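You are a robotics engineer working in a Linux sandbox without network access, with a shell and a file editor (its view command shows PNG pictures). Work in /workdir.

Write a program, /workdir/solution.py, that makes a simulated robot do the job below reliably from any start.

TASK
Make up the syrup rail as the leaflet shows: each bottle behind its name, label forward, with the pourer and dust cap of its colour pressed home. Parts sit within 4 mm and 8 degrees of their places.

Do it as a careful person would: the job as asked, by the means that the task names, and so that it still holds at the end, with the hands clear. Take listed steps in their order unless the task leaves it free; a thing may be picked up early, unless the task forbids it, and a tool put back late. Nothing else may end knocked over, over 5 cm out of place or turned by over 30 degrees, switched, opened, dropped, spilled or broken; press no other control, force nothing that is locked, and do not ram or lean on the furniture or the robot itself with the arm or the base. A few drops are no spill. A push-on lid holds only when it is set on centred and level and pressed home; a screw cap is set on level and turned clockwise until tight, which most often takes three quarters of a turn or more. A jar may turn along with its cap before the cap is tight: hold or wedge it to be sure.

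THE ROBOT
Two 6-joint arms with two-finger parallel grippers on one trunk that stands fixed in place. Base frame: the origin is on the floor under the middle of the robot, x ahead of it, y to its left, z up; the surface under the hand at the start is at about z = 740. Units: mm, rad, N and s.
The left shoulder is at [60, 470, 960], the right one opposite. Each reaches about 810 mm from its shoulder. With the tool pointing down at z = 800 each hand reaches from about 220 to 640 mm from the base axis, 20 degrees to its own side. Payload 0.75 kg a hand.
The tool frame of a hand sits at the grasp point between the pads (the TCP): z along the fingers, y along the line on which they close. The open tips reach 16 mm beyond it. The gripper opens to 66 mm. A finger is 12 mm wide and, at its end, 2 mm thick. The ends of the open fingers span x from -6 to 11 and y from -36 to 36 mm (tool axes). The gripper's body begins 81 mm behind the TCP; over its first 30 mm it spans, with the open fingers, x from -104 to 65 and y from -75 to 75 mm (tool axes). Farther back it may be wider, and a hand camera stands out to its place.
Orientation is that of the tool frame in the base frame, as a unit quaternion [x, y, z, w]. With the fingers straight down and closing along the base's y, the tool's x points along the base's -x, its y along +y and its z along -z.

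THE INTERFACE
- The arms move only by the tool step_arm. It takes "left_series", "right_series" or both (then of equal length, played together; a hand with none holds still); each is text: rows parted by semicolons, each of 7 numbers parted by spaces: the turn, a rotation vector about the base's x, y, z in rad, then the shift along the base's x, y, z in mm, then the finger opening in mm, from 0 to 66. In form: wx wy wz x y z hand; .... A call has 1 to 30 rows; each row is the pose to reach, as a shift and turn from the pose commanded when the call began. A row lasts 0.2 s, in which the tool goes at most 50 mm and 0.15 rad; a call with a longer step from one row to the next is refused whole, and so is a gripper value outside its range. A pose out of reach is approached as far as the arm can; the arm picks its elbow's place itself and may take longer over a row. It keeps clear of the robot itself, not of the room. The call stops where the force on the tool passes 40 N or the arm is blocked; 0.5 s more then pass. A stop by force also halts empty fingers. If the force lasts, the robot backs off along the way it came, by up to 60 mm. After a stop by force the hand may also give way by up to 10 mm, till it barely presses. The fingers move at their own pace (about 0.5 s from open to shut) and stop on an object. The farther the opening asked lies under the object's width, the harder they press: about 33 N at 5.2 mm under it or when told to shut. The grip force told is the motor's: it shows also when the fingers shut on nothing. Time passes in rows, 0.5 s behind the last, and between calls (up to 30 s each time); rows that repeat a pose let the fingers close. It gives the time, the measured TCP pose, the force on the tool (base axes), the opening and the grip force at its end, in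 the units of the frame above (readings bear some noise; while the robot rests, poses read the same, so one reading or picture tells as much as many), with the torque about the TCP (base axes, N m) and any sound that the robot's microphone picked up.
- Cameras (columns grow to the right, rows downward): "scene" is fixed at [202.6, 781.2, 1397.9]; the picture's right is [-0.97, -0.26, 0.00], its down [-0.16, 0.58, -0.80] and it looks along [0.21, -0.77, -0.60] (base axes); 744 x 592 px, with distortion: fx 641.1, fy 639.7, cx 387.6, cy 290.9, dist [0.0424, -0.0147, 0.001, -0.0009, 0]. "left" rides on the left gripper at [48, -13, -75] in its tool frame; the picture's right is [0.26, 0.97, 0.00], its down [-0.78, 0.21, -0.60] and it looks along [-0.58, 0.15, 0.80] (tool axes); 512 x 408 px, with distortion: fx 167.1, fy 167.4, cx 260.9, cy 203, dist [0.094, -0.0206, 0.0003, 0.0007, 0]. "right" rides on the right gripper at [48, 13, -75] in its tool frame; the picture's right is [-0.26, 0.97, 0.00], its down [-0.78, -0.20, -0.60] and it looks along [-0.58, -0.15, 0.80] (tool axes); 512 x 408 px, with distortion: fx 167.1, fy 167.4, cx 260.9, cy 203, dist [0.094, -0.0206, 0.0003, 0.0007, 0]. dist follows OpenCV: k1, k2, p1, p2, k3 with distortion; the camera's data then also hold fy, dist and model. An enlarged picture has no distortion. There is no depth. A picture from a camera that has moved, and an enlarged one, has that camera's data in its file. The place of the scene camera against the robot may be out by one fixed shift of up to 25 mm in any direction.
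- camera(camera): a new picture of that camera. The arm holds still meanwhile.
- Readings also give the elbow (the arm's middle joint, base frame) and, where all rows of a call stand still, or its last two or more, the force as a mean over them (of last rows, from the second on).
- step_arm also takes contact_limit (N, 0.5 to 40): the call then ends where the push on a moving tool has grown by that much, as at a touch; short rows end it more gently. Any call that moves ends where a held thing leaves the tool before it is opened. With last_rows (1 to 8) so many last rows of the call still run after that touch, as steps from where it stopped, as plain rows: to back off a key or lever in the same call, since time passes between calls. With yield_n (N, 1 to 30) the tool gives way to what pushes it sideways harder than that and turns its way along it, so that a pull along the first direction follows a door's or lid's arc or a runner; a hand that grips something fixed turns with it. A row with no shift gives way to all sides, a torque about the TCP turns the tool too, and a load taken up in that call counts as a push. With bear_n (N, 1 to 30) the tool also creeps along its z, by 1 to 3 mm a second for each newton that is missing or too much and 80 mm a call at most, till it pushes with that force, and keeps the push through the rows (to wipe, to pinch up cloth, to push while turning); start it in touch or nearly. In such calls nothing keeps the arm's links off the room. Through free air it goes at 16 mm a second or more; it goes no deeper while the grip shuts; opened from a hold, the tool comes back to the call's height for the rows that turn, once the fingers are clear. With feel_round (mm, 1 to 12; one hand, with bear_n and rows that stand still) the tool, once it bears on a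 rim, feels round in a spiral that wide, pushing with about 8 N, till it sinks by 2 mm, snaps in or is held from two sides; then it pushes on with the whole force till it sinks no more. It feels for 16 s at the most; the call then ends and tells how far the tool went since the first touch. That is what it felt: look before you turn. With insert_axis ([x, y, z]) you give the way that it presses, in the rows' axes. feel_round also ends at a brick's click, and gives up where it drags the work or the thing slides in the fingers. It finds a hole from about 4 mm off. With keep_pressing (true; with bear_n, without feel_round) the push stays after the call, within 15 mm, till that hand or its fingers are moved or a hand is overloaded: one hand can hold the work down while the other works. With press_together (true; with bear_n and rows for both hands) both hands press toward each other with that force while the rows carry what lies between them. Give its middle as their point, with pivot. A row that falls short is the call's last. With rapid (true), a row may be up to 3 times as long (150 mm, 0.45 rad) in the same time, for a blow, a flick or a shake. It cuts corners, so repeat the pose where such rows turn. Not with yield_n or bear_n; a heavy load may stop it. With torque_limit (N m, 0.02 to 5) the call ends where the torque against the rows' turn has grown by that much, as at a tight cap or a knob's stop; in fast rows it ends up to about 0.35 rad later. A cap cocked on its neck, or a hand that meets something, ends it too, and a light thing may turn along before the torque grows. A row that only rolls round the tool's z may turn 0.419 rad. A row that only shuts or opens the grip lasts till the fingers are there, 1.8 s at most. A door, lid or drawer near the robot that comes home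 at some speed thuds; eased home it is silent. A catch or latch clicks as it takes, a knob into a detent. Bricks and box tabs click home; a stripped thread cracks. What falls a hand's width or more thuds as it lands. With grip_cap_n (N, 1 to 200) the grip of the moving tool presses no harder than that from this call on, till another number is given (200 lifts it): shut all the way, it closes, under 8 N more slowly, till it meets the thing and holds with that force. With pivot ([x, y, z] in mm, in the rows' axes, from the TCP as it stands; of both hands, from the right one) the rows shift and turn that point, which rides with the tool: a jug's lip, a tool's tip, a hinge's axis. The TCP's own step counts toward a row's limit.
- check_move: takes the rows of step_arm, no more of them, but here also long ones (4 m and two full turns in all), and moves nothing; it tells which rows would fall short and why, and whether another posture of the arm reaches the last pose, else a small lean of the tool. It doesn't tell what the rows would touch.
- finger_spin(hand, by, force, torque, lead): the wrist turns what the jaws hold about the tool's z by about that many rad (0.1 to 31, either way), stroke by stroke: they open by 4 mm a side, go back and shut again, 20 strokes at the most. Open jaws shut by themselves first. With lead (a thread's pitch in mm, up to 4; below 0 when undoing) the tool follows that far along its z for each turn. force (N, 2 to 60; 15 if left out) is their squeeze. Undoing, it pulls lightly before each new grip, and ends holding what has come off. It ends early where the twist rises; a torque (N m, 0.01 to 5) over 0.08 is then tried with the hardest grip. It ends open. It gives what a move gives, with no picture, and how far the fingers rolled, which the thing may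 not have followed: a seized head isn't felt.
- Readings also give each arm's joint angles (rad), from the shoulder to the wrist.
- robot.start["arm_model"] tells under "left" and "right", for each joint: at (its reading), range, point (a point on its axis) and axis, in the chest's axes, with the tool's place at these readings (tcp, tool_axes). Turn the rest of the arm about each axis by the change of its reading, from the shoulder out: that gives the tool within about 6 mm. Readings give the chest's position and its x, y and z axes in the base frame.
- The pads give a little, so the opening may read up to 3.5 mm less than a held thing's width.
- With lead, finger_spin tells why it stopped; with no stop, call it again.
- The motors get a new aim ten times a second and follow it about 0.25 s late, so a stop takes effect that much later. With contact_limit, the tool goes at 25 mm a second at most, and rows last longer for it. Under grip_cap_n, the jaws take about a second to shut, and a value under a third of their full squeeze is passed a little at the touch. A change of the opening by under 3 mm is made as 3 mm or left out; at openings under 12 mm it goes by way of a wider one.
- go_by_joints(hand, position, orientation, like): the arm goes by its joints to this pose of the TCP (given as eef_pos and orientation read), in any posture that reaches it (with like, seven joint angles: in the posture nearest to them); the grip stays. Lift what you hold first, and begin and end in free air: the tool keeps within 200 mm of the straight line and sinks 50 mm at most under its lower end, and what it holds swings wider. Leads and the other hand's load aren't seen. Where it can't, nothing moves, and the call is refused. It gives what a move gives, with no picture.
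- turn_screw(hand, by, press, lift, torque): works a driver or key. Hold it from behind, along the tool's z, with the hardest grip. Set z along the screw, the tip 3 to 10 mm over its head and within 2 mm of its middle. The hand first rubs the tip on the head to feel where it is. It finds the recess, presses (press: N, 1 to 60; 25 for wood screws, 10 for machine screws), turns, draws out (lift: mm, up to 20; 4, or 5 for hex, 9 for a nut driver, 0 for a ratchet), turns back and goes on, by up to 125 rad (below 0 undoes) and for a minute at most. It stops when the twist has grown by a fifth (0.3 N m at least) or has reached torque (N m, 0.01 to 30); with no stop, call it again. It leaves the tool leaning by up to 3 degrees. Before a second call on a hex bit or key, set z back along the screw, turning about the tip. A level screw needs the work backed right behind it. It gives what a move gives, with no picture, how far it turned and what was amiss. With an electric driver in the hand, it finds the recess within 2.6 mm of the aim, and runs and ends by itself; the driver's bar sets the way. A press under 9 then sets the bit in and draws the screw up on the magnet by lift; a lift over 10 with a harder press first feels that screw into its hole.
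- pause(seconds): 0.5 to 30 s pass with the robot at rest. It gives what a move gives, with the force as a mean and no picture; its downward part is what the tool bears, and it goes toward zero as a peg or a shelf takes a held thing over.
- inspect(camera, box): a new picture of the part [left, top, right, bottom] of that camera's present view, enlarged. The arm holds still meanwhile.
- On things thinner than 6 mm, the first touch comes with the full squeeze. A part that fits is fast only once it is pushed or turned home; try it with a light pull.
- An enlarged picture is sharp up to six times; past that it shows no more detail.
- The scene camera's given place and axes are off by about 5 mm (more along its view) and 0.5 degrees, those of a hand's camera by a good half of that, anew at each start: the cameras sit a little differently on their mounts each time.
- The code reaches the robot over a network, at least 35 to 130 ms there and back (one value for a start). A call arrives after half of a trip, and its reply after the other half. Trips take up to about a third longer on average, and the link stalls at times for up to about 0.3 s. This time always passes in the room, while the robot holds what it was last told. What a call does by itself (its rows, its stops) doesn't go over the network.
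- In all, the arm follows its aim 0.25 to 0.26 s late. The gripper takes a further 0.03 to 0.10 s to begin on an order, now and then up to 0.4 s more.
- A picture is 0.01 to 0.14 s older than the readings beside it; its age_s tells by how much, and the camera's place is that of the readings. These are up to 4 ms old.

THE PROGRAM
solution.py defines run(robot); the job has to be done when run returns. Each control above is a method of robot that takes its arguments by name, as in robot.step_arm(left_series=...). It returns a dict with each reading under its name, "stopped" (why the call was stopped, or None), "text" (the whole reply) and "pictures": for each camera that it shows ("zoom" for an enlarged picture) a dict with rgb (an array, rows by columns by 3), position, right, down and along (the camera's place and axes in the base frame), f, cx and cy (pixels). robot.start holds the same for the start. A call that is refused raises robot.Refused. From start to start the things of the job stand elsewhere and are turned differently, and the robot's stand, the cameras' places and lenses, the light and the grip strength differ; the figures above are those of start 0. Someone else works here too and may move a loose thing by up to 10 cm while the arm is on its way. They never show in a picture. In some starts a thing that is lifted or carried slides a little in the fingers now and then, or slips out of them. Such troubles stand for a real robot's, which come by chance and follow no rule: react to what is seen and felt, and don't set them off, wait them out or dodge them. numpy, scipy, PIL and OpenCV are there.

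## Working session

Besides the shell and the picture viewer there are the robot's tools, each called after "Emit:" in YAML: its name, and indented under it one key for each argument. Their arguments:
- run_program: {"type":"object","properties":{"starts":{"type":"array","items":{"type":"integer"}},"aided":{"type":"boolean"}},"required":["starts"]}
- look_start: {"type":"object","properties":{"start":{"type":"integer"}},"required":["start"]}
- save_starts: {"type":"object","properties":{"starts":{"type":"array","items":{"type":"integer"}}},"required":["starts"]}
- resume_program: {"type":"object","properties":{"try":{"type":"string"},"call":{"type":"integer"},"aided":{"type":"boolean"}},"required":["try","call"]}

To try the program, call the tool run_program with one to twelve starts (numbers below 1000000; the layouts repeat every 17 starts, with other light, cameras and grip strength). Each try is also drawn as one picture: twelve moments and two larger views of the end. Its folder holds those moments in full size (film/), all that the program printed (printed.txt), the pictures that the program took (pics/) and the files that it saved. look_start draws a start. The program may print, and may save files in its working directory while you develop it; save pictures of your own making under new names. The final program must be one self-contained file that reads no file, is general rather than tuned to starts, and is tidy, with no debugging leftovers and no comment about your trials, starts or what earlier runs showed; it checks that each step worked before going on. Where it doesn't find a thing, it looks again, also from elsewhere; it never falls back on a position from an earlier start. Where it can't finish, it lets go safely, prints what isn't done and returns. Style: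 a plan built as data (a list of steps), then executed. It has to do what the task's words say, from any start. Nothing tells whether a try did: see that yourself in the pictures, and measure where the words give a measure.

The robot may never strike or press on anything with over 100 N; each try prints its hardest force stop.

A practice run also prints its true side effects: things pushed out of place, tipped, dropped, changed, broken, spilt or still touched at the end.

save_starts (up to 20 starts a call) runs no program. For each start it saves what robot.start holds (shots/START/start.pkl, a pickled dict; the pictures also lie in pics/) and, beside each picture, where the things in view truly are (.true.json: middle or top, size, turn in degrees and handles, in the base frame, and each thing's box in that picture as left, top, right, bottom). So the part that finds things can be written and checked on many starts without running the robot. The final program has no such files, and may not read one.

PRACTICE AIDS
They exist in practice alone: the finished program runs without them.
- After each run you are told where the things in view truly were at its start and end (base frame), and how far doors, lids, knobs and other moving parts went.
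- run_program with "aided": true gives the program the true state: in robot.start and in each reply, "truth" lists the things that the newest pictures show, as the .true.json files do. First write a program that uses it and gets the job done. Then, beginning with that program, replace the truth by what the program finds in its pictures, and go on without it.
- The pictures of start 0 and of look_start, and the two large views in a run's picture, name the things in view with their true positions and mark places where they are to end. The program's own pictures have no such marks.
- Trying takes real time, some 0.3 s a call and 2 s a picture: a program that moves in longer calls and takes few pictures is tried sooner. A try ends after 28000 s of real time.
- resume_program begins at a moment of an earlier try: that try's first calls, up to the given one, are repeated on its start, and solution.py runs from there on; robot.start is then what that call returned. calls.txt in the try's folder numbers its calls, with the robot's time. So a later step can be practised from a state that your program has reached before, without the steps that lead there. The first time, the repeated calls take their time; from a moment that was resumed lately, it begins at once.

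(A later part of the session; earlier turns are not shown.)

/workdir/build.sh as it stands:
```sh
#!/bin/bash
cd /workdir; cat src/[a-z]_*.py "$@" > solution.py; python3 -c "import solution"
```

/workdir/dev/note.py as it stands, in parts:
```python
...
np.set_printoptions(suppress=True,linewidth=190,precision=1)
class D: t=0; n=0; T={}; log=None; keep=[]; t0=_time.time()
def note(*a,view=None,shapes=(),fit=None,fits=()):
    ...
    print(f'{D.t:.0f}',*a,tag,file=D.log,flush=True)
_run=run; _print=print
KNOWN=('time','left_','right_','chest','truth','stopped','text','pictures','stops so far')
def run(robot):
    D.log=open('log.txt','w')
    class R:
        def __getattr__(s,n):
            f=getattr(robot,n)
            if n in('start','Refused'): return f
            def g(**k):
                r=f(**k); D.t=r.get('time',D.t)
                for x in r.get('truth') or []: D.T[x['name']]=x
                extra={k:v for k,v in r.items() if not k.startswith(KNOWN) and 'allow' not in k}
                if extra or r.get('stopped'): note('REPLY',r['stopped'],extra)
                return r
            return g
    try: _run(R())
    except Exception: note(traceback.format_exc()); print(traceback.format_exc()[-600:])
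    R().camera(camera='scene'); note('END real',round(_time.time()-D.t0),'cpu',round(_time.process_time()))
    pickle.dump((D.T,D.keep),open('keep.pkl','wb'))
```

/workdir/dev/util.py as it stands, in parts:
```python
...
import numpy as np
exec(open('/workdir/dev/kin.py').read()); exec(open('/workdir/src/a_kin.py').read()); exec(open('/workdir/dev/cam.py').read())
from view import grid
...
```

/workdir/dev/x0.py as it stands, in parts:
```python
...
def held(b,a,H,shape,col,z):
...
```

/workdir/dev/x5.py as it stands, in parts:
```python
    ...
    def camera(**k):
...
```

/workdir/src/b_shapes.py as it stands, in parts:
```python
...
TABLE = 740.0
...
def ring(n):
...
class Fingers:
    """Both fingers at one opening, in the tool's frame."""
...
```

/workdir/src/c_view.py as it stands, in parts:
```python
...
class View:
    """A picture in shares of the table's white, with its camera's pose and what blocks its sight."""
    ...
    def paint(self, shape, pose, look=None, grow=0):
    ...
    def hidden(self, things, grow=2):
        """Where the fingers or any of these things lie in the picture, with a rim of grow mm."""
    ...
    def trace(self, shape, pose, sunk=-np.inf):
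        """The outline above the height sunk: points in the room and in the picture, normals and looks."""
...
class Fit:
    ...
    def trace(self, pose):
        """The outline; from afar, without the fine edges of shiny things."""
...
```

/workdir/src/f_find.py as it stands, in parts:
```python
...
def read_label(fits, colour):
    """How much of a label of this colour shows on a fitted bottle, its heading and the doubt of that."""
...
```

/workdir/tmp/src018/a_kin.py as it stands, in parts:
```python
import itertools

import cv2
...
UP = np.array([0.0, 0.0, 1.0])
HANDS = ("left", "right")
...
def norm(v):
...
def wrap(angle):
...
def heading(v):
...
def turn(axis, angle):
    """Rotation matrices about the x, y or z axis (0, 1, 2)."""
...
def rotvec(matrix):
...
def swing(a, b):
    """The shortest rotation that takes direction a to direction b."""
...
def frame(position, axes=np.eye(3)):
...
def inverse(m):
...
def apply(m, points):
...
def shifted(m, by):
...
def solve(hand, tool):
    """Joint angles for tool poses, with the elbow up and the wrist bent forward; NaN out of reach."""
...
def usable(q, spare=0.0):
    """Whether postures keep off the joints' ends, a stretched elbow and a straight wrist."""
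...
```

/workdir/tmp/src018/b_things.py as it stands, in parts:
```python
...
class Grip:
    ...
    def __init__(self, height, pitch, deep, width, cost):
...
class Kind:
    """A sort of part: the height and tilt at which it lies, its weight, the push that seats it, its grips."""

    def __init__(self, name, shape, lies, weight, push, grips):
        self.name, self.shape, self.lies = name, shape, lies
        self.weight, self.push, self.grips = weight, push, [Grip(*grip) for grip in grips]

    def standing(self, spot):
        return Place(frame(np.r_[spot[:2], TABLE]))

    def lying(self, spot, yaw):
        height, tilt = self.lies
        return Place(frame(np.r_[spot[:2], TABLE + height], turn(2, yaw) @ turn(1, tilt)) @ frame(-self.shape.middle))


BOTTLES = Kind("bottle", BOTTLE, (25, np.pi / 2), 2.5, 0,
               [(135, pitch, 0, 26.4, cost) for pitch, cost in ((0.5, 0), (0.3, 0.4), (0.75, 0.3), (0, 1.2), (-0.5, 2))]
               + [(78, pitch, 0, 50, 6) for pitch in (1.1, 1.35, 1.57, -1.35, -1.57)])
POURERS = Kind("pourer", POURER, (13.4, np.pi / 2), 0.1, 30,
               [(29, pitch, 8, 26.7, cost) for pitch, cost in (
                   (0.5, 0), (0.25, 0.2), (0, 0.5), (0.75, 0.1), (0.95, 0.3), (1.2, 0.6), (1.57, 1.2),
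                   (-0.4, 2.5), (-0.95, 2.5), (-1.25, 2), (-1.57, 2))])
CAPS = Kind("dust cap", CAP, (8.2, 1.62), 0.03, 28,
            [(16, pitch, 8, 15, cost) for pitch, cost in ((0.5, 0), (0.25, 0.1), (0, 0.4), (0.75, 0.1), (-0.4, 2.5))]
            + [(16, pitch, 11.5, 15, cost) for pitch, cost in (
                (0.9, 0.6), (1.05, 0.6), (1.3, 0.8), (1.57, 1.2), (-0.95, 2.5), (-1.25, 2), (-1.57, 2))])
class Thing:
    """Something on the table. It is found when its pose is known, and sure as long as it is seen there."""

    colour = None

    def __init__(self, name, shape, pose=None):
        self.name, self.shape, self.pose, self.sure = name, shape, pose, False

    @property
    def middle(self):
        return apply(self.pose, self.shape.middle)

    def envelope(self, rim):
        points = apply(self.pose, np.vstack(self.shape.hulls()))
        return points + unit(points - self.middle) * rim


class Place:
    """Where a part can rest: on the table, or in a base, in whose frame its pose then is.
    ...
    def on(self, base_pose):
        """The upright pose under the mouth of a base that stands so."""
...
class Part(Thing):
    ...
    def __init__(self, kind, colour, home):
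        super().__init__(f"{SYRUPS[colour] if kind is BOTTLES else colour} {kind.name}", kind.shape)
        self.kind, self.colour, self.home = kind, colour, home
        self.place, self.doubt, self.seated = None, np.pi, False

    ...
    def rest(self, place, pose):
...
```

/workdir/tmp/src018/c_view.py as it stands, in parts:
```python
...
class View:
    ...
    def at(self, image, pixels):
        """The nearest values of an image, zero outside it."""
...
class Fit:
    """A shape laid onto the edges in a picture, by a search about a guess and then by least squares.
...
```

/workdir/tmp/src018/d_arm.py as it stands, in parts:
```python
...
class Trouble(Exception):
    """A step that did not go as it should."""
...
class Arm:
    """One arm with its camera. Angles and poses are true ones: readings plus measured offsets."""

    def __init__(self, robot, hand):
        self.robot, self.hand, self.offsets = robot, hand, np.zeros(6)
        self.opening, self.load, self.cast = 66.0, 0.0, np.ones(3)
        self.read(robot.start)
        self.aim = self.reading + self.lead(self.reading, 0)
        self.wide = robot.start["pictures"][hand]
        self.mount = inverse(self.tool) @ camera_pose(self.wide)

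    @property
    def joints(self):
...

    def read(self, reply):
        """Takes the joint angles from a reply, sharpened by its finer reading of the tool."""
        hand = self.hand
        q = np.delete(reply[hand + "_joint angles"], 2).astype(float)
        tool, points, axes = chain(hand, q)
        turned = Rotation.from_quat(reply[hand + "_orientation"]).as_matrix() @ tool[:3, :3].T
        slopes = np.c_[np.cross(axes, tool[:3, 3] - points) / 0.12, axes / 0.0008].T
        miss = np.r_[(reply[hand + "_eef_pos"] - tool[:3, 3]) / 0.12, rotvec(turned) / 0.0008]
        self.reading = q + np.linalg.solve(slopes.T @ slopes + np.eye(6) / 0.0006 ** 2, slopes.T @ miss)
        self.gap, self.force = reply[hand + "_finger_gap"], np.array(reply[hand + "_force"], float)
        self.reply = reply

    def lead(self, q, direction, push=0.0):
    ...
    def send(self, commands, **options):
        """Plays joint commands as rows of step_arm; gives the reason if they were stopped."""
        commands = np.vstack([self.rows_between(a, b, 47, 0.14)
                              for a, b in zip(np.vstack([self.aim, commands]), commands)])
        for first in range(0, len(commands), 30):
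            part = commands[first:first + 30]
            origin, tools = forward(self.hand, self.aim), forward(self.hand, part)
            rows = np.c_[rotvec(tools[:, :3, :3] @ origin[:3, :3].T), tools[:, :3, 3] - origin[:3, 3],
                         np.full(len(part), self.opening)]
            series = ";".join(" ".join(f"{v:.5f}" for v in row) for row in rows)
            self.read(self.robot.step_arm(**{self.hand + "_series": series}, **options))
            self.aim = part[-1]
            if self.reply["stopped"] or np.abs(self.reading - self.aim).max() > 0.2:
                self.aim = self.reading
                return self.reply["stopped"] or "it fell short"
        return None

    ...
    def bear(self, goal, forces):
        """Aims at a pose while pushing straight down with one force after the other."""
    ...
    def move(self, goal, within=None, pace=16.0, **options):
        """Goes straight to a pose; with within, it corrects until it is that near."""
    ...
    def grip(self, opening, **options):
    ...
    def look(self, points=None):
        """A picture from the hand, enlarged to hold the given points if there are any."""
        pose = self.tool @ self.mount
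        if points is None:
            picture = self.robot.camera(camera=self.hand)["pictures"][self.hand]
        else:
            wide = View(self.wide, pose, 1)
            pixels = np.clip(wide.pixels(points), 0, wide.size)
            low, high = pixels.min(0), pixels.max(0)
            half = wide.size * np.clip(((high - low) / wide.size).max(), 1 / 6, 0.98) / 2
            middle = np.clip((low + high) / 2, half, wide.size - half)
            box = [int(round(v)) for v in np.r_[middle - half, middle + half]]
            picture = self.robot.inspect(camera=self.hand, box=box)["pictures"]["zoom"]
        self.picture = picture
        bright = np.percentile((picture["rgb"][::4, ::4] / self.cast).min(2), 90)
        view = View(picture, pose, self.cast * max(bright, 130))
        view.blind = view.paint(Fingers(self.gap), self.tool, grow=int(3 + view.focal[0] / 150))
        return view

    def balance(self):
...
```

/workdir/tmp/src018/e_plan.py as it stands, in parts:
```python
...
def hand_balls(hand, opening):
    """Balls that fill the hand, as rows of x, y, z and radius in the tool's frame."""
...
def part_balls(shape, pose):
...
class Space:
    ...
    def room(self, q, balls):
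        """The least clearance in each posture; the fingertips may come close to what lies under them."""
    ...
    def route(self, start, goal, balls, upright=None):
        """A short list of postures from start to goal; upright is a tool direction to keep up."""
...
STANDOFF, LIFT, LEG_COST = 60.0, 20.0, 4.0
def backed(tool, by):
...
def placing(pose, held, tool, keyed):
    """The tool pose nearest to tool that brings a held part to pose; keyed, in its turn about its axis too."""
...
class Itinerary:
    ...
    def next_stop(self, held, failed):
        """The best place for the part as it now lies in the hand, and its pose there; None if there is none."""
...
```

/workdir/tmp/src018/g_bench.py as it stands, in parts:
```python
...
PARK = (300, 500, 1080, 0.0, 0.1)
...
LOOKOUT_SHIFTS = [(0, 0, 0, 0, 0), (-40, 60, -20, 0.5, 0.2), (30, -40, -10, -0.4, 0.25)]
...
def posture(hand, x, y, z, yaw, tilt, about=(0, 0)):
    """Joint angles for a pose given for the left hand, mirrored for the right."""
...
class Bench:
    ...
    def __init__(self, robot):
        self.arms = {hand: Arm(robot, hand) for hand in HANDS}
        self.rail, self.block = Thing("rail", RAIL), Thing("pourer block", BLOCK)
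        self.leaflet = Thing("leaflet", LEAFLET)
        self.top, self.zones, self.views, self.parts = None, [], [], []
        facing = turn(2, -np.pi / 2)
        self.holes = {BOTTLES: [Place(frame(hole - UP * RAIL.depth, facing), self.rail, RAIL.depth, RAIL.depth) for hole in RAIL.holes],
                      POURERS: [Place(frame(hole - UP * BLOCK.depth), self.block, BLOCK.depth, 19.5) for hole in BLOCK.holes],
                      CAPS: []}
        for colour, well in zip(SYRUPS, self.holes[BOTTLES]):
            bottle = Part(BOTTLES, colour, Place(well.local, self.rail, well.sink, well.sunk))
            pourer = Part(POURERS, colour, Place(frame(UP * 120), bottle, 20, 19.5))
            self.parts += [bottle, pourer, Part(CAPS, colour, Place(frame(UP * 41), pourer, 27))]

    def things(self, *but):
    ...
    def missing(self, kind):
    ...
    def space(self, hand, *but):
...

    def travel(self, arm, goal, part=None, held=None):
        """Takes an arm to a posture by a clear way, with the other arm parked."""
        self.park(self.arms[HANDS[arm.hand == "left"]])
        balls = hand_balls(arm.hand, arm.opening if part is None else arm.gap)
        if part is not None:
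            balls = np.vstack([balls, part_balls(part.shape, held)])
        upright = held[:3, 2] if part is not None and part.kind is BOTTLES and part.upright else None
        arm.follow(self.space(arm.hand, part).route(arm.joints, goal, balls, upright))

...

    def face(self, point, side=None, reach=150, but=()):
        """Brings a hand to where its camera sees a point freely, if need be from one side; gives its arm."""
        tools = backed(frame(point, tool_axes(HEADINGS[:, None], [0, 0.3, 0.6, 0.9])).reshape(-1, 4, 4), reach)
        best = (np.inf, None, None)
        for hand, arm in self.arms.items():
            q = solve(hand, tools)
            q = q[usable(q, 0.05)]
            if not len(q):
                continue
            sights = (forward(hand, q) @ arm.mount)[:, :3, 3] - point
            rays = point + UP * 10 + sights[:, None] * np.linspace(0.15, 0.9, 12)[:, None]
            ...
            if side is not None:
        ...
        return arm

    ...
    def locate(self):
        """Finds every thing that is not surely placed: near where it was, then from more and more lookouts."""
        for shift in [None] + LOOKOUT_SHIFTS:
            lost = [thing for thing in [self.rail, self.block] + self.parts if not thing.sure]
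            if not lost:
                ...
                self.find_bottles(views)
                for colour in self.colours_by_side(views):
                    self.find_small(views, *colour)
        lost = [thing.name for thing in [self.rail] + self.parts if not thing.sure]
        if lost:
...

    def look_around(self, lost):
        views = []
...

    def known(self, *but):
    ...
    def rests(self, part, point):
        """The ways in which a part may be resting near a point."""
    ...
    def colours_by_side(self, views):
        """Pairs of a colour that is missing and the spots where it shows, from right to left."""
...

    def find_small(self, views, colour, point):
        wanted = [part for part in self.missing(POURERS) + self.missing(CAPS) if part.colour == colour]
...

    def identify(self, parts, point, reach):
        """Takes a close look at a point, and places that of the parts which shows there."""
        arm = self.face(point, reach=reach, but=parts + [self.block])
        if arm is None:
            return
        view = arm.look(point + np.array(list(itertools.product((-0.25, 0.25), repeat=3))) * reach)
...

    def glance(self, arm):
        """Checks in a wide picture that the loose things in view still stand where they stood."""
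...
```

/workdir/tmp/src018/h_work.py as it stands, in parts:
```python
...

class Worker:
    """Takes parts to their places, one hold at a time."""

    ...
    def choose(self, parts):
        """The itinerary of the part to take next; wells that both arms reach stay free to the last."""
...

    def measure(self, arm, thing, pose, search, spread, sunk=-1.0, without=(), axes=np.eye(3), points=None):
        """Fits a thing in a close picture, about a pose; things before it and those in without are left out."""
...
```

```bash
cd /workdir && python3 - <<'EOF'
p='src/d_arm.py'; s=open(p).read()
s=s.replace('''        self.opening, self.load, self.cast = 66.0, 0.0, np.ones(3)
''','''        self.opening, self.load, self.cast, self.sounds = 66.0, 0.0, np.ones(3), ""
        self.part = self.held = None
''')
s=s.replace('''        self.reply = reply
''','''        self.stopped = reply.get("stopped")
        self.sounds += str(reply.get("heard", ""))
''')
s=s.replace('''            if self.reply["stopped"] or np.abs''','''            if self.stopped or np.abs''').replace('''return self.reply["stopped"] or''','''return self.stopped or''')
s=s.replace('''        self.picture = picture
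''','')
s=s.replace('''    """One arm with its camera. Angles and poses are true ones: readings plus measured offsets."""''','''    """One arm with its camera. Angles and poses are true ones: readings plus measured offsets.

    part is what its fingers hold, and held is that part's pose in the tool's frame.
    """''')
s=s.replace('''    def read(self, reply):''','''    @property
    def balls(self):
        """Balls that fill the hand and what it holds."""
        if self.part is None:
            return hand_balls(self.hand, self.opening)
        return np.vstack([hand_balls(self.hand, self.gap), part_balls(self.part.shape, self.held)])

    def read(self, reply):''')
s=s.replace('''        view = View(picture, pose, self.cast * max(bright, 130))
        view.blind = view.paint(Fingers(self.gap), self.tool, grow=int(3 + view.focal[0] / 150))
        return view
''','''        return self.view(picture, self.tool, self.cast * max(bright, 130))

    def view(self, picture, tool, white=1):
        view = View(picture, tool @ self.mount, white)
        view.blind = view.paint(Fingers(self.gap), tool, grow=int(3 + view.focal[0] / 150))
        return view
''')
s=s.replace('''        pose = self.tool @ self.mount
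        if points is None:''','''        if points is None:''').replace("wide = View(self.wide, pose, 1)","wide = self.view(self.wide, self.tool)")
open(p,'w').write(s)

p='src/g_bench.py'; s=open(p).read()
s=s.replace("Place(frame(UP * 41), pourer, 27)","Place(frame(UP * 40), pourer, 28)")
a=s.index("    def travel("); b=s.index("    def face(")
s=s[:a]+'''    def travel(self, arm, goal):
        """Takes an arm to a posture by a clear way, with the other arm parked."""
        self.park(self.arms[HANDS[arm.hand == "left"]])
        part = arm.part
        upright = arm.held[:3, 2] if part is not None and part.kind is BOTTLES and part.upright else None
        arm.follow(self.space(arm.hand, part).route(arm.joints, goal, arm.balls, upright))

    def park(self, arm):
        goal = posture(arm.hand, *PARK)
        if np.abs(arm.joints - goal).max() > 0.15:
            arm.follow(self.space(arm.hand).route(arm.joints, goal, arm.balls))

    def free(self, arm, q, margin=15):
        return usable(q) and self.space(arm.hand, arm.part).room(q[None], arm.balls)[0] > margin

'''+s[b:]
s=s.replace('''        for shift in [None] + LOOKOUT_SHIFTS:
            lost =''','''        for part in self.parts:
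            if not part.sure and part.pose is not None:
                self.look_again(part)
        for shift in [None] + LOOKOUT_SHIFTS:
            lost =''')
s=s.replace('''                for colour in self.colours_by_side(views):
                    self.find_small(views, *colour)
''','''                for colour, point in self.colours_by_side(views):
                    self.identify([part for part in self.missing(POURERS) + self.missing(CAPS) if part.colour == colour],
                                  point + UP * 15, 150)
''')
s=s.replace('''    def look_around(self, lost):''','''    def look_again(self, part):
        """Looks for a lost part in the hole or on the part over which it was last seen."""
        for place in self.rests(part, part.pose[:3, 3]):
            probe = Thing("", part.shape, place.pose)
            arm = place.base is not None and not part.sure and self.face(probe.middle, None, 110 + part.shape.length / 2, [part])
            if arm:
                view = arm.look(probe.envelope(20))
                before = [other for other in self.known() if isinstance(other, Part) and other is not place.base
                          and norm(other.middle - view.eye) < norm(probe.middle - view.eye)]
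                fit = Fit(view, part.shape, place.pose, (5, 0.02), part.colour, 10, view.hidden(before), place.sunk)
                note("again", part.name, round(fit.match, 2), fit=fit)
                if fit.match > 0.65 and fit.seen > 0.4:
                    part.rest(place, fit.pose)
                    part.doubt = np.pi

    def look_around(self, lost):''')
a=s.index("    def find_small("); b=s.index("    def identify(")
s=s[:a]+s[b:]
s=s.replace('''        arm = self.face(point, reach=reach, but=parts + [self.block])
        if arm is None:
            return''','''        arm = parts and self.face(point, reach=reach, but=parts + [self.block])
        if not arm:
            return''')
open(p,'w').write(s)

p='src/b_things.py'; s=open(p).read()
s=s.replace('''the height and tilt at which it lies, its weight, the push that seats it, its grips."""''','''the height and tilt at which it lies, its weight, and its grips."""''')
s=s.replace("def __init__(self, name, shape, lies, weight, push, grips):","def __init__(self, name, shape, lies, weight, grips):")
s=s.replace("self.weight, self.push, self.grips = weight, push, [","self.weight, self.grips = weight, [")
s=s.replace("2.5, 0,\n","2.5,\n").replace("0.1, 30,\n","0.1,\n").replace("0.03, 28,\n","0.03,\n")
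open(p,'w').write(s)

p='src/h_work.py'; s=open(p).read()
a=s.index("    def measure(")
s=s[:a]+'''    # ---- measuring from near by

    def blind(self, view, thing, pose, without=()):
        """Where parts that stand before a thing, and those in without, hide it."""
        distance = norm(apply(pose, thing.shape.middle) - view.eye)
        before = [other for other in self.bench.things(thing, *without) if isinstance(other, Part) and (
            not isinstance(thing, Part)
            or (other is not thing.home.base and other.home.base is not thing and norm(other.middle - view.eye) < distance))]
        return view.hidden(before + list(without), 1.5)

    def resting(self, arm, part, search):
        """Measures anew a part that stands or lies."""
        view = arm.look(part.envelope(4 + search))
        spread = (6, 6, 3, 0.015, 0.015, 0.001 if part.upright else 0.15)
        fit = Fit(view, part.shape, part.pose, spread, part.colour, search, self.blind(view, part, part.pose), part.place.sunk)
        note("rest", part.name, round(fit.match, 2), round(fit.seen, 2), (fit.pose[:3, 3] - part.pose[:3, 3]).round(1), fit=fit)
        if fit.match < 0.6 or fit.seen < 0.25:
            part.sure = False
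            raise Trouble(f"the {part.name} is not where it was")
        part.pose = fit.pose
        self.label(part, fit)

    def label(self, part, fit):
        """Turns a bottle's pose to its label, where this picture tells that better than the earlier ones."""
        if part.kind is BOTTLES and part.upright:
            amount, yaw, doubt = read_label([fit], part.colour)
            note("label", round(amount), np.degrees([wrap(yaw - heading(part.pose[:3, 0])), doubt, part.doubt]).round(1))
            if amount > 3 and doubt < max(part.doubt, 0.04):
                part.pose = frame(part.pose[:3, 3], swing(UP, part.pose[:3, 2]) @ turn(2, yaw))
                part.doubt = doubt

    def in_hand(self, arm, grip):
        """Measures how a part lies in the fingers, also where it has slid down in them."""
        part, tool = arm.part, arm.tool
        if arm.gap < grip.width - 6:
            raise Trouble(f"the {part.name} is no longer held")
        part.pose = tool @ arm.held
        view = arm.look(np.vstack([part.envelope(8), part.envelope(4) - UP * 14]))
        blind, fits = self.blind(view, part, part.pose), []
        for slid in (0, 5, 10, 15, 20, 25):
            fits.append(Fit(view, part.shape, shifted(part.pose, -UP * slid), (2.5, 1, 2.5, 0.02, 0.15, 0.02),
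                            part.colour, 4, blind, axes=tool[:3, :3]))
            if fits[-1].match > 0.75:
                break
        fit = max(fits, key=lambda fit: fit.match + 0.05 * (fit is fits[0]))
        note("held", part.name, round(fit.match, 2), round(fit.seen, 2), apply(inverse(tool) @ fit.pose, UP * grip.height).round(1),
             np.degrees(rotvec((inverse(part.pose) @ fit.pose)[:3, :3])).round(1), "SLID" * (fit is not fits[0]), fit=fit)
        if fit.match > 0.45:
            part.pose = fit.pose
            self.label(part, fit)
            arm.held = inverse(tool) @ part.pose

    def vantage(self, arm, place, hover):
        """A posture near hover from which the camera sees most of the rail or block past the held part."""
        part, base, options = arm.part, place.base, [(0, solve(arm.hand, hover))]
        for aside in np.vstack([ring(8) * 35, ring(8) * 70]):
            tool = shifted(hover, aside + UP * 5)
            q = solve(arm.hand, tool)
            if self.bench.free(arm, q, 10):
                view = arm.view(arm.wide, tool)
                shown = ~self.blind(view, base, base.pose, [part]) | view.paint(part.shape, part.pose, grow=3)
                shown &= ~view.blind & ~view.paint(part.shape, tool @ arm.held, grow=3)
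                points, pixels, _, _ = view.trace(base.shape, base.pose)
                nearness = 1 / (1 + (norm(points - place.pose[:3, 3]) / 90) ** 2)
                options.append((view.at(shown, pixels) @ nearness / (1 + norm(aside) / 200), q))
        return max(options, key=lambda option: option[0])[1]

    def target(self, arm, place, search):
        """Measures the rail, block, bottle or pourer that the held part is to go into; gives the pose in it."""
        part, base = arm.part, place.base
        part.pose = arm.tool @ arm.held
        if isinstance(base, Part):
            corners = np.array(list(itertools.product((-24, 24), (-24, 24), (-50, 12))))
            view = arm.look(apply(base.pose, UP * base.shape.length) + corners)
            spread, sunk = (4, 4, 2, 0.01, 0.01, 0.001), base.place.sunk
        else:
            view, spread, sunk = arm.look(base.envelope(4 + search)), (5, 0.015), -np.inf
        fit = Fit(view, base.shape, base.pose, spread, base.colour, search, self.blind(view, base, base.pose, [part]), sunk)
        note("target", base.name, round(fit.match, 2), round(fit.seen, 2), (place.on(fit.pose)[:3, 3] - place.pose[:3, 3]).round(1), fit=fit)
        if fit.seen < 0.1:
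            return place.pose
        if fit.match < 0.55:
            base.sure = False
            raise Trouble(f"the {base.name} is not where it was")
        if isinstance(base, Part):
            base.pose = fit.pose
        return place.on(fit.pose)

    # ---- one hold

    def take(self, arm, part, way):
        """Comes up to a part, looking as it goes, and closes on it."""
        bench, hand = self.bench, arm.hand
        standoff = backed(part.pose @ inverse(way.held), STANDOFF)
        rise = UP * max(940 - standoff[2, 3], 30)
        arm.opening = way.grip.opening
        for overlook in (shifted(standoff, rise), backed(shifted(standoff, rise / 2), 70), backed(standoff, 70), standoff):
            if overlook is standoff or bench.free(arm, solve(hand, overlook)):
                bench.travel(arm, solve(hand, overlook))
                break
        bench.glance(arm)
        bench.travel(arm, solve(hand, standoff))
        tool = part.pose @ inverse(way.held)
        self.retreat = standoff
        for search, back, within in ((12, 22, None), (4, 0, 1.0)):
            self.resting(arm, part, search)
            tool = placing(part.pose, way.held, tool, False)
            arm.move(backed(tool, back), within)
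        arm.part, arm.held, arm.sounds = part, inverse(arm.tool) @ part.pose, ""
        gap = arm.grip(0)
        note("grip", part.name, hand, way.grip.pitch, gap, (arm.tool[:3, 3] - tool[:3, 3]).round(1))
        if abs(gap - way.grip.width + 1.4) > 3:
            self.let_go(arm, way.grip.opening)
            part.sure = False
            raise Trouble(f"the {part.name} was missed")

    def carry(self, arm, way):
        """Lifts the held part and sets it down at the best place that this hold reaches; gives that place."""
        part, failed = arm.part, []
        arm.load = part.kind.weight
        arm.move(shifted(arm.tool, UP * (part.place.sink + LIFT)))
        while len(failed) < 4:
            self.in_hand(arm, way.grip)
            stop = way.next_stop(arm.held, failed)
            if stop is None:
                break
            place, pose = stop
            note("stop", "home" if place is part.home else place.base.name if place.base else "table", pose[:3, 3].round(), pose[2, 2].round())
            try:
                self.bring(arm, way.grip, place, pose)
                return place
            except Trouble as trouble:
                print(f"Trying another place, because {trouble}.")
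                note("TROUBLE", trouble)
                failed.append(place)
                arm.move(shifted(arm.tool, UP * 15))
        raise Trouble(f"no place was found for the {part.name}")

    def bring(self, arm, grip, place, pose):
        """Takes the held part over a place and lets it down into it."""
        bench, part, on_part = self.bench, arm.part, isinstance(place.base, Part)
        clear = UP * (place.sink + LIFT)
        if place.base is not None and not on_part:
            bench.travel(arm, self.vantage(arm, place, shifted(pose @ inverse(arm.held), clear)))
            self.in_hand(arm, grip)
            pose = self.target(arm, place, 8) @ inverse(place.pose) @ pose
        tool = pose @ inverse(arm.held)
        bench.travel(arm, solve(arm.hand, shifted(tool, clear)))
        for nudge in NUDGES:
            self.in_hand(arm, grip)
            for above, search in ((7, 7), (3, 2.5)) if on_part else ((5, 0),):
                if on_part:
                    pose = self.target(arm, place, search)
                tool = placing(pose, arm.held, tool, place is part.home and part.kind is BOTTLES)
                tool = shifted(tool, turn(2, heading(tool[:3, 1]) + np.pi / 2) @ np.r_[nudge, 0])
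                arm.move(shifted(tool, UP * (place.sink + above)), 0.7 if place.sink else 2)
            if self.enter(arm, place, tool):
                if on_part:
                    self.press(arm, tool)
                return
            arm.move(shifted(tool, clear))
        raise Trouble(f"the {part.name} does not go into its place")

    def enter(self, arm, place, tool):
        """Lowers a held part, first by a little to feel that it enters."""
        if place.sink:
            arm.move(shifted(tool, UP * (place.sink - 7)), pace=4, free=False)
            if arm.tool[2, 3] - tool[2, 3] > place.sink - 4:
                arm.bear(shifted(tool, UP * (place.sink - 5)), (3, 5, 5, 5))
            note("enter", (arm.tool[:3, 3] - tool[:3, 3] - UP * place.sink).round(1), arm.force)
            if arm.tool[2, 3] - tool[2, 3] > place.sink - 3.5:
                return False
        arm.move(shifted(tool, -UP * (0 if isinstance(place.base, Part) else 3)), pace=5, free=False)
        note("down", (arm.tool[:3, 3] - tool[:3, 3]).round(1), arm.force)
        return True

    def press(self, arm, tool):
        """Pushes the held part down with a growing force until it snaps home, and eases off again."""
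        for force in PUSHES:
            if "snap" in arm.sounds or arm.stopped or norm(arm.force) > 36:
                break
            arm.bear(shifted(tool, UP * (arm.tool[2, 3] - tool[2, 3] - 0.5)), force + np.array([-2, 0, 0]))
            note("press", round(force), (arm.tool[:3, 3] - tool[:3, 3]).round(1), arm.force, arm.sounds)
        if not arm.stopped:
            arm.bear(arm.tool, force * np.array([0.5, 0.2, 0]))

    def let_go(self, arm, opening):
        arm.part, arm.load, tool = None, 0.0, arm.tool
        arm.grip(opening)
        arm.move(backed(tool, STANDOFF), free=False)

    def check(self, arm, part):
        """Looks whether a part that was let go at its home sits there as it should."""
        home, base = part.home, part.home.base
        if part.kind is BOTTLES:
            self.resting(arm, part, 6)
            for side in (0.6, -0.6):
                if part.doubt > 0.05:
                    self.resting(self.bench.face(part.middle, heading(part.pose[:3, 0]) + side, 170, [part, base]) or arm, part, 8)
            miss, turned = norm(part.pose[:3, 3] - home.pose[:3, 3]), wrap(heading(part.pose[:3, 0]) - heading(home.pose[:3, 0]))
            note("check", round(miss, 1), round(np.degrees(turned), 1), round(np.degrees(part.doubt), 1))
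            return miss < 9 and abs(turned) < 0.075 and part.doubt < 0.1
        view = arm.look(np.vstack([part.envelope(6), apply(base.pose, ring(8) * 27 + UP * (base.shape.length - 50))]))
        under = Fit(view, base.shape, base.pose, (4, 4, 2, 0.01, 0.01, 0.001), base.colour, 5, view.hidden([part], 1), base.place.sunk)
        pose = home.on(under.pose)
        fit = Fit(view, part.shape, pose, (0.5, 0.5, 5, 0.01, 0.01, 0.001), part.colour, 5, False, home.sunk)
        note("check", round(under.match, 2), round(fit.match, 2), (fit.pose[:3, 3] - pose[:3, 3]).round(1), arm.sounds, fit=fit, fits=[under])
        if fit.match < 0.5:
            self.resting(arm, part, 14)
            return False
        part.pose = fit.pose
        return fit.pose[2, 3] - pose[2, 3] < (4 if "snap" in arm.sounds else 1 if part.tries > 3 else -np.inf)

    def leg(self, part, way):
        """Takes a part, presses it home or moves it on, lets go and looks how it stands."""
        arm, place = self.bench.arms[way.hand], part.home
        self.take(arm, part, way)
        if part.place is place and part.kind is not BOTTLES:
            self.press(arm, arm.tool)
        else:
            place = self.carry(arm, way)
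        part.rest(place, arm.tool @ arm.held)
        self.let_go(arm, way.grip.opening)
        if place is part.home:
            part.seated = self.check(arm, part)
        else:
            self.resting(arm, part, 8)

    def recover(self, arm):
        """After a trouble: lowers what a hand still holds till it touches, opens the hand and draws it back."""
        part = arm.part
        if part is not None:
            part.pose, part.sure = arm.tool @ arm.held, False
            with contextlib.suppress(Trouble):
                if arm.gap > 8:
                    arm.move(shifted(arm.tool, UP * (TABLE - 4 - part.envelope(0)[:, 2].min())), pace=5, free=False, contact_limit=8)
            with contextlib.suppress(Trouble):
                self.let_go(arm, min(arm.gap + 16, 66))

    # ---- the steps of the plan

    def seat_all(self, kind):
        """Seats the five parts of a kind, the easiest first."""
        parts, part = [part for part in self.bench.parts if part.kind is kind], None
        while not all(other.seated for other in parts):
            self.bench.locate()
            waiting = [other for other in parts if not other.seated and other.tries < 10]
            if not waiting:
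                raise Trouble(f"a {kind.name} could not be seated")
            way = self.choose([part] if part in waiting else waiting)
            part = way.part
            part.tries += 1
            note("LEG", part.name, way.hand, way.grip.pitch, round(way.cost, 1))
            if np.isinf(way.cost):
                part = None
                continue
            try:
                self.leg(part, way)
            except Trouble as trouble:
                print(f"Trying again, because {trouble}.")
                note("TROUBLE", trouble)
                self.recover(self.bench.arms[way.hand])

    def finish(self):
        for arm in self.bench.arms.values():
            self.bench.park(arm)
'''
s=s.replace("        self.retreat = standoff\n","")
s=s.replace('''class Worker:''','''NUDGES = ((0, 0), (0, 0), (1.8, 0), (-1.8, 0), (0, 1.8), (0, -1.8))
PUSHES = np.arange(8.0, 36, 3)


class Worker:''')
open(p,'w').write(s)
p='src/b_things.py'; s=open(p).read()
s=s.replace("self.place, self.doubt, self.seated = None, np.pi, False","self.place, self.doubt, self.seated, self.tries = None, np.pi, False, 0")
open(p,'w').write(s)
p='src/a_kin.py'; s=open(p).read()
s=s.replace("import itertools\n","import contextlib\nimport itertools\n")
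open(p,'w').write(s)

p='dev/note.py'; s=open(p).read()
s=s.replace("keep=[];","keep=[]; moves=[];")
s=s.replace("_run=run;","""_follow=Arm.follow; _send=Arm.send
def send(self,commands,**o):
    r=_send(self,commands,**o); self.cmds=np.array(commands); return r
def follow(self,path,pace=32.0,free=True,**o):
    a=self.reading.copy(); aim=self.aim.copy(); P=np.vstack([a,np.asarray(path)-self.offsets])
    _follow(self,path,pace,free,**o)
    D.moves.append(dict(t=D.t,hand=self.hand,start=a,aim0=aim,prev=P[-2],goal=P[-1],cmd=self.cmds[-2],rest=self.cmds[-1],aim=self.aim.copy(),got=self.reading.copy(),load=self.load,free=free,pace=pace,part=self.part and self.part.name,force=self.force))
Arm.follow=follow; Arm.send=send
_run=run;""")
s=s.replace("pickle.dump((D.T,D.keep)","pickle.dump((D.T,D.keep,D.moves)")
s=s.replace("if extra or r.get('stopped'):","extra={k:v for k,v in extra.items() if k!='notes' and 'allow' not in str(v)}\n                if extra or r.get('stopped'):")
open(p,'w').write(s)
EOF
grep REPLY runs/018_start10/log.txt | sed -E 's/[0-9.-]+//g' | cut -c1-260 | sort | uniq -c | sort -rn | head -8; cat dev/fake.py dev/plantest.py
```

```text
    227  REPLY None {"right joints allow a turn about the tool's z of": [, ]} ["right joints allow a turn about the tool's z of: [, ]"] 
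    182  REPLY None {"right joints allow a turn about the tool's z of": [, ], 'stops so far': ', the hardest at  N'} ["right joints allow a turn about the tool's z of: [, ]", 'stops so far: , the hardest at  N'] 
    114  REPLY None {"left joints allow a turn about the tool's z of": [, ]} ["left joints allow a turn about the tool's z of: [, ]"] 
     24  REPLY None {"left joints allow a turn about the tool's z of": [, ], 'stops so far': ', the hardest at  N'} ["left joints allow a turn about the tool's z of: [, ]", 'stops so far: , the hardest at  N'] 
      6  REPLY None {"right joints allow a turn about the tool's z of": [, ], 'heard': 'snap', 'stops so far': ', the hardest at  N'} ["right joints allow a turn about the tool's z of: [, ]", 'heard: snap', 'stops so far: , the hardest at  N'] 
      5  REPLY stopped in row  (right hand): the force on the tool passed its limit at  N (the readings are from after the stop); the commanded pose is now the measured one {"right joints allow a turn about the tool's z of": [, ], 'stops so far': ', the hardest at  N'
      3  REPLY None {"right joints allow a turn about the tool's z of": [, ], 'heard': 'snap'} ["right joints allow a turn about the tool's z of: [, ]", 'heard: snap'] 
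      1  REPLY None {"left joints allow a turn about the tool's z of": [, ], 'heard': 'snap', 'stops so far': ', the hardest at  N'} ["left joints allow a turn about the tool's z of: [, ]", 'heard: snap', 'stops so far: , the hardest at  N'] 
exec(open('/workdir/dev/u.py').read())
note=lambda *a,**k:None
A=pickle.load(open('tmp/all.pkl','rb'))
class Arm0:
    def __init__(s,r,h): s.hand=h
Arm=Arm0
def fake(T):
    b=Bench(None); P=lambda t,z:frame(np.r_[t['centre'][:2],z],turn(2,np.radians(t['yaw'])))
    b.rail.pose=P(T['bottle rail'],772); b.block.pose=P(T['blue pourer'],758); b.rail.sure=b.block.sure=True
    xs=[t['centre'][0] for t in T.values()]; front=min(min(xs)-35,345)
    b.top=np.minimum(np.minimum(FIELD[...,0]-front,front+580-FIELD[...,0]),520-np.abs(FIELD[...,1]-b.rail.pose[1,3]))
    b.leaflet.pose=frame([max(front+365,b.rail.pose[0,3]+95),b.rail.pose[1,3],740],turn(2,-np.pi/2))@LEAFLET.lean; b.leaflet.sure=True
    b.zones=[((front+520,-1200,700),(1400,1200,1600))]
    for p in b.parts:
        t=T[p.name]; c=np.array(t['centre'])
        if t['tilt']>45: pl=p.kind.lying(c,np.radians(t['yaw'])); p.rest(pl,pl.pose)
        else: pl=b.rests(p,c)[0]; p.rest(pl,pl.pose@frame(0*UP,turn(2,np.radians(t['yaw']-90))))
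    return b
exec(open('/workdir/dev/fake.py').read())
for s in map(int,sys.argv[1:]):
    b=fake(A[s]); w=Worker(b); t0=time.time(); out=[]
    for kind in (BOTTLES,POURERS,CAPS):
        todo=[p for p in b.parts if p.kind is kind]
        while todo:
            way=w.choose(todo); p=way.part; txt=p.colour[0]+kind.name[0].upper()+('' if p.upright else '_'); c0=way.cost
            for leg in range(5):
                if leg: way=w.itinerary(p)
                if np.isinf(way.cost): txt+=' FAIL'; break
                pl,pose=way.next_stop(way.held,[]); txt+=f" {way.hand[0]}{way.grip.pitch}"+('' if pl is p.home else '>'+('h' if pl.base else 't' if pose[2,2]>.9 else 'l'))
                p.rest(pl,pose)
                if pl is p.home: break
            p.rest(p.home,p.home.pose); p.seated=True; todo.remove(p)
            if c0>7.5: out.append(f'{txt} ({c0:.0f})')
    print(s,round(time.time()-t0),'|'.join(out),flush=True)
```

```bash
cd /workdir && python3 - <<'EOF'
p='src/h_work.py'; s=open(p).read()
s=s.replace('''                view = arm.view(arm.wide, tool)
                shown = ~self.blind(view, base, base.pose, [part]) | view.paint(part.shape, part.pose, grow=3)
                shown &= ~view.blind & ~view.paint(part.shape, tool @ arm.held, grow=3)
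''','''                view, part.pose = arm.view(arm.wide, tool), tool @ arm.held
                shown = ~self.blind(view, base, base.pose, [part])
''')
open(p,'w').write(s)
p='dev/note.py'; s=open(p).read()
s=s.replace("if extra or r.get('stopped'): note('REPLY',r['stopped'],extra)","if extra or r.get('stopped'): note('REPLY',(r['stopped'] or '')[:90],extra)")
open(p,'w').write(s)
EOF
grep -n "extra" dev/note.py; ./build.sh dev/note.py; python3 -m pyflakes solution.py 2>&1 | head; nproc; free -g | head -2; python3 dev/plantest.py 3
```

```text
43:                extra={k:v for k,v in r.items() if not k.startswith(KNOWN) and 'allow' not in k}
44:                extra={k:v for k,v in extra.items() if k!='notes' and 'allow' not in str(v)}
45:                if extra or r.get('stopped'): note('REPLY',(r['stopped'] or '')[:90],extra)
python3.13: No module named pyflakes
2
               total        used        free      shared  buff/cache   available
Mem:               3           0           3           0           0           3
3 49 gB r0.75>t l0.5 (10)|bB l0.5>t r0.75 (9)|pB l0.75 (8)|gP r0.25>h l0.5 (10)|pD_ l1.05 (8)|rD_ r-1.25 (9)
```

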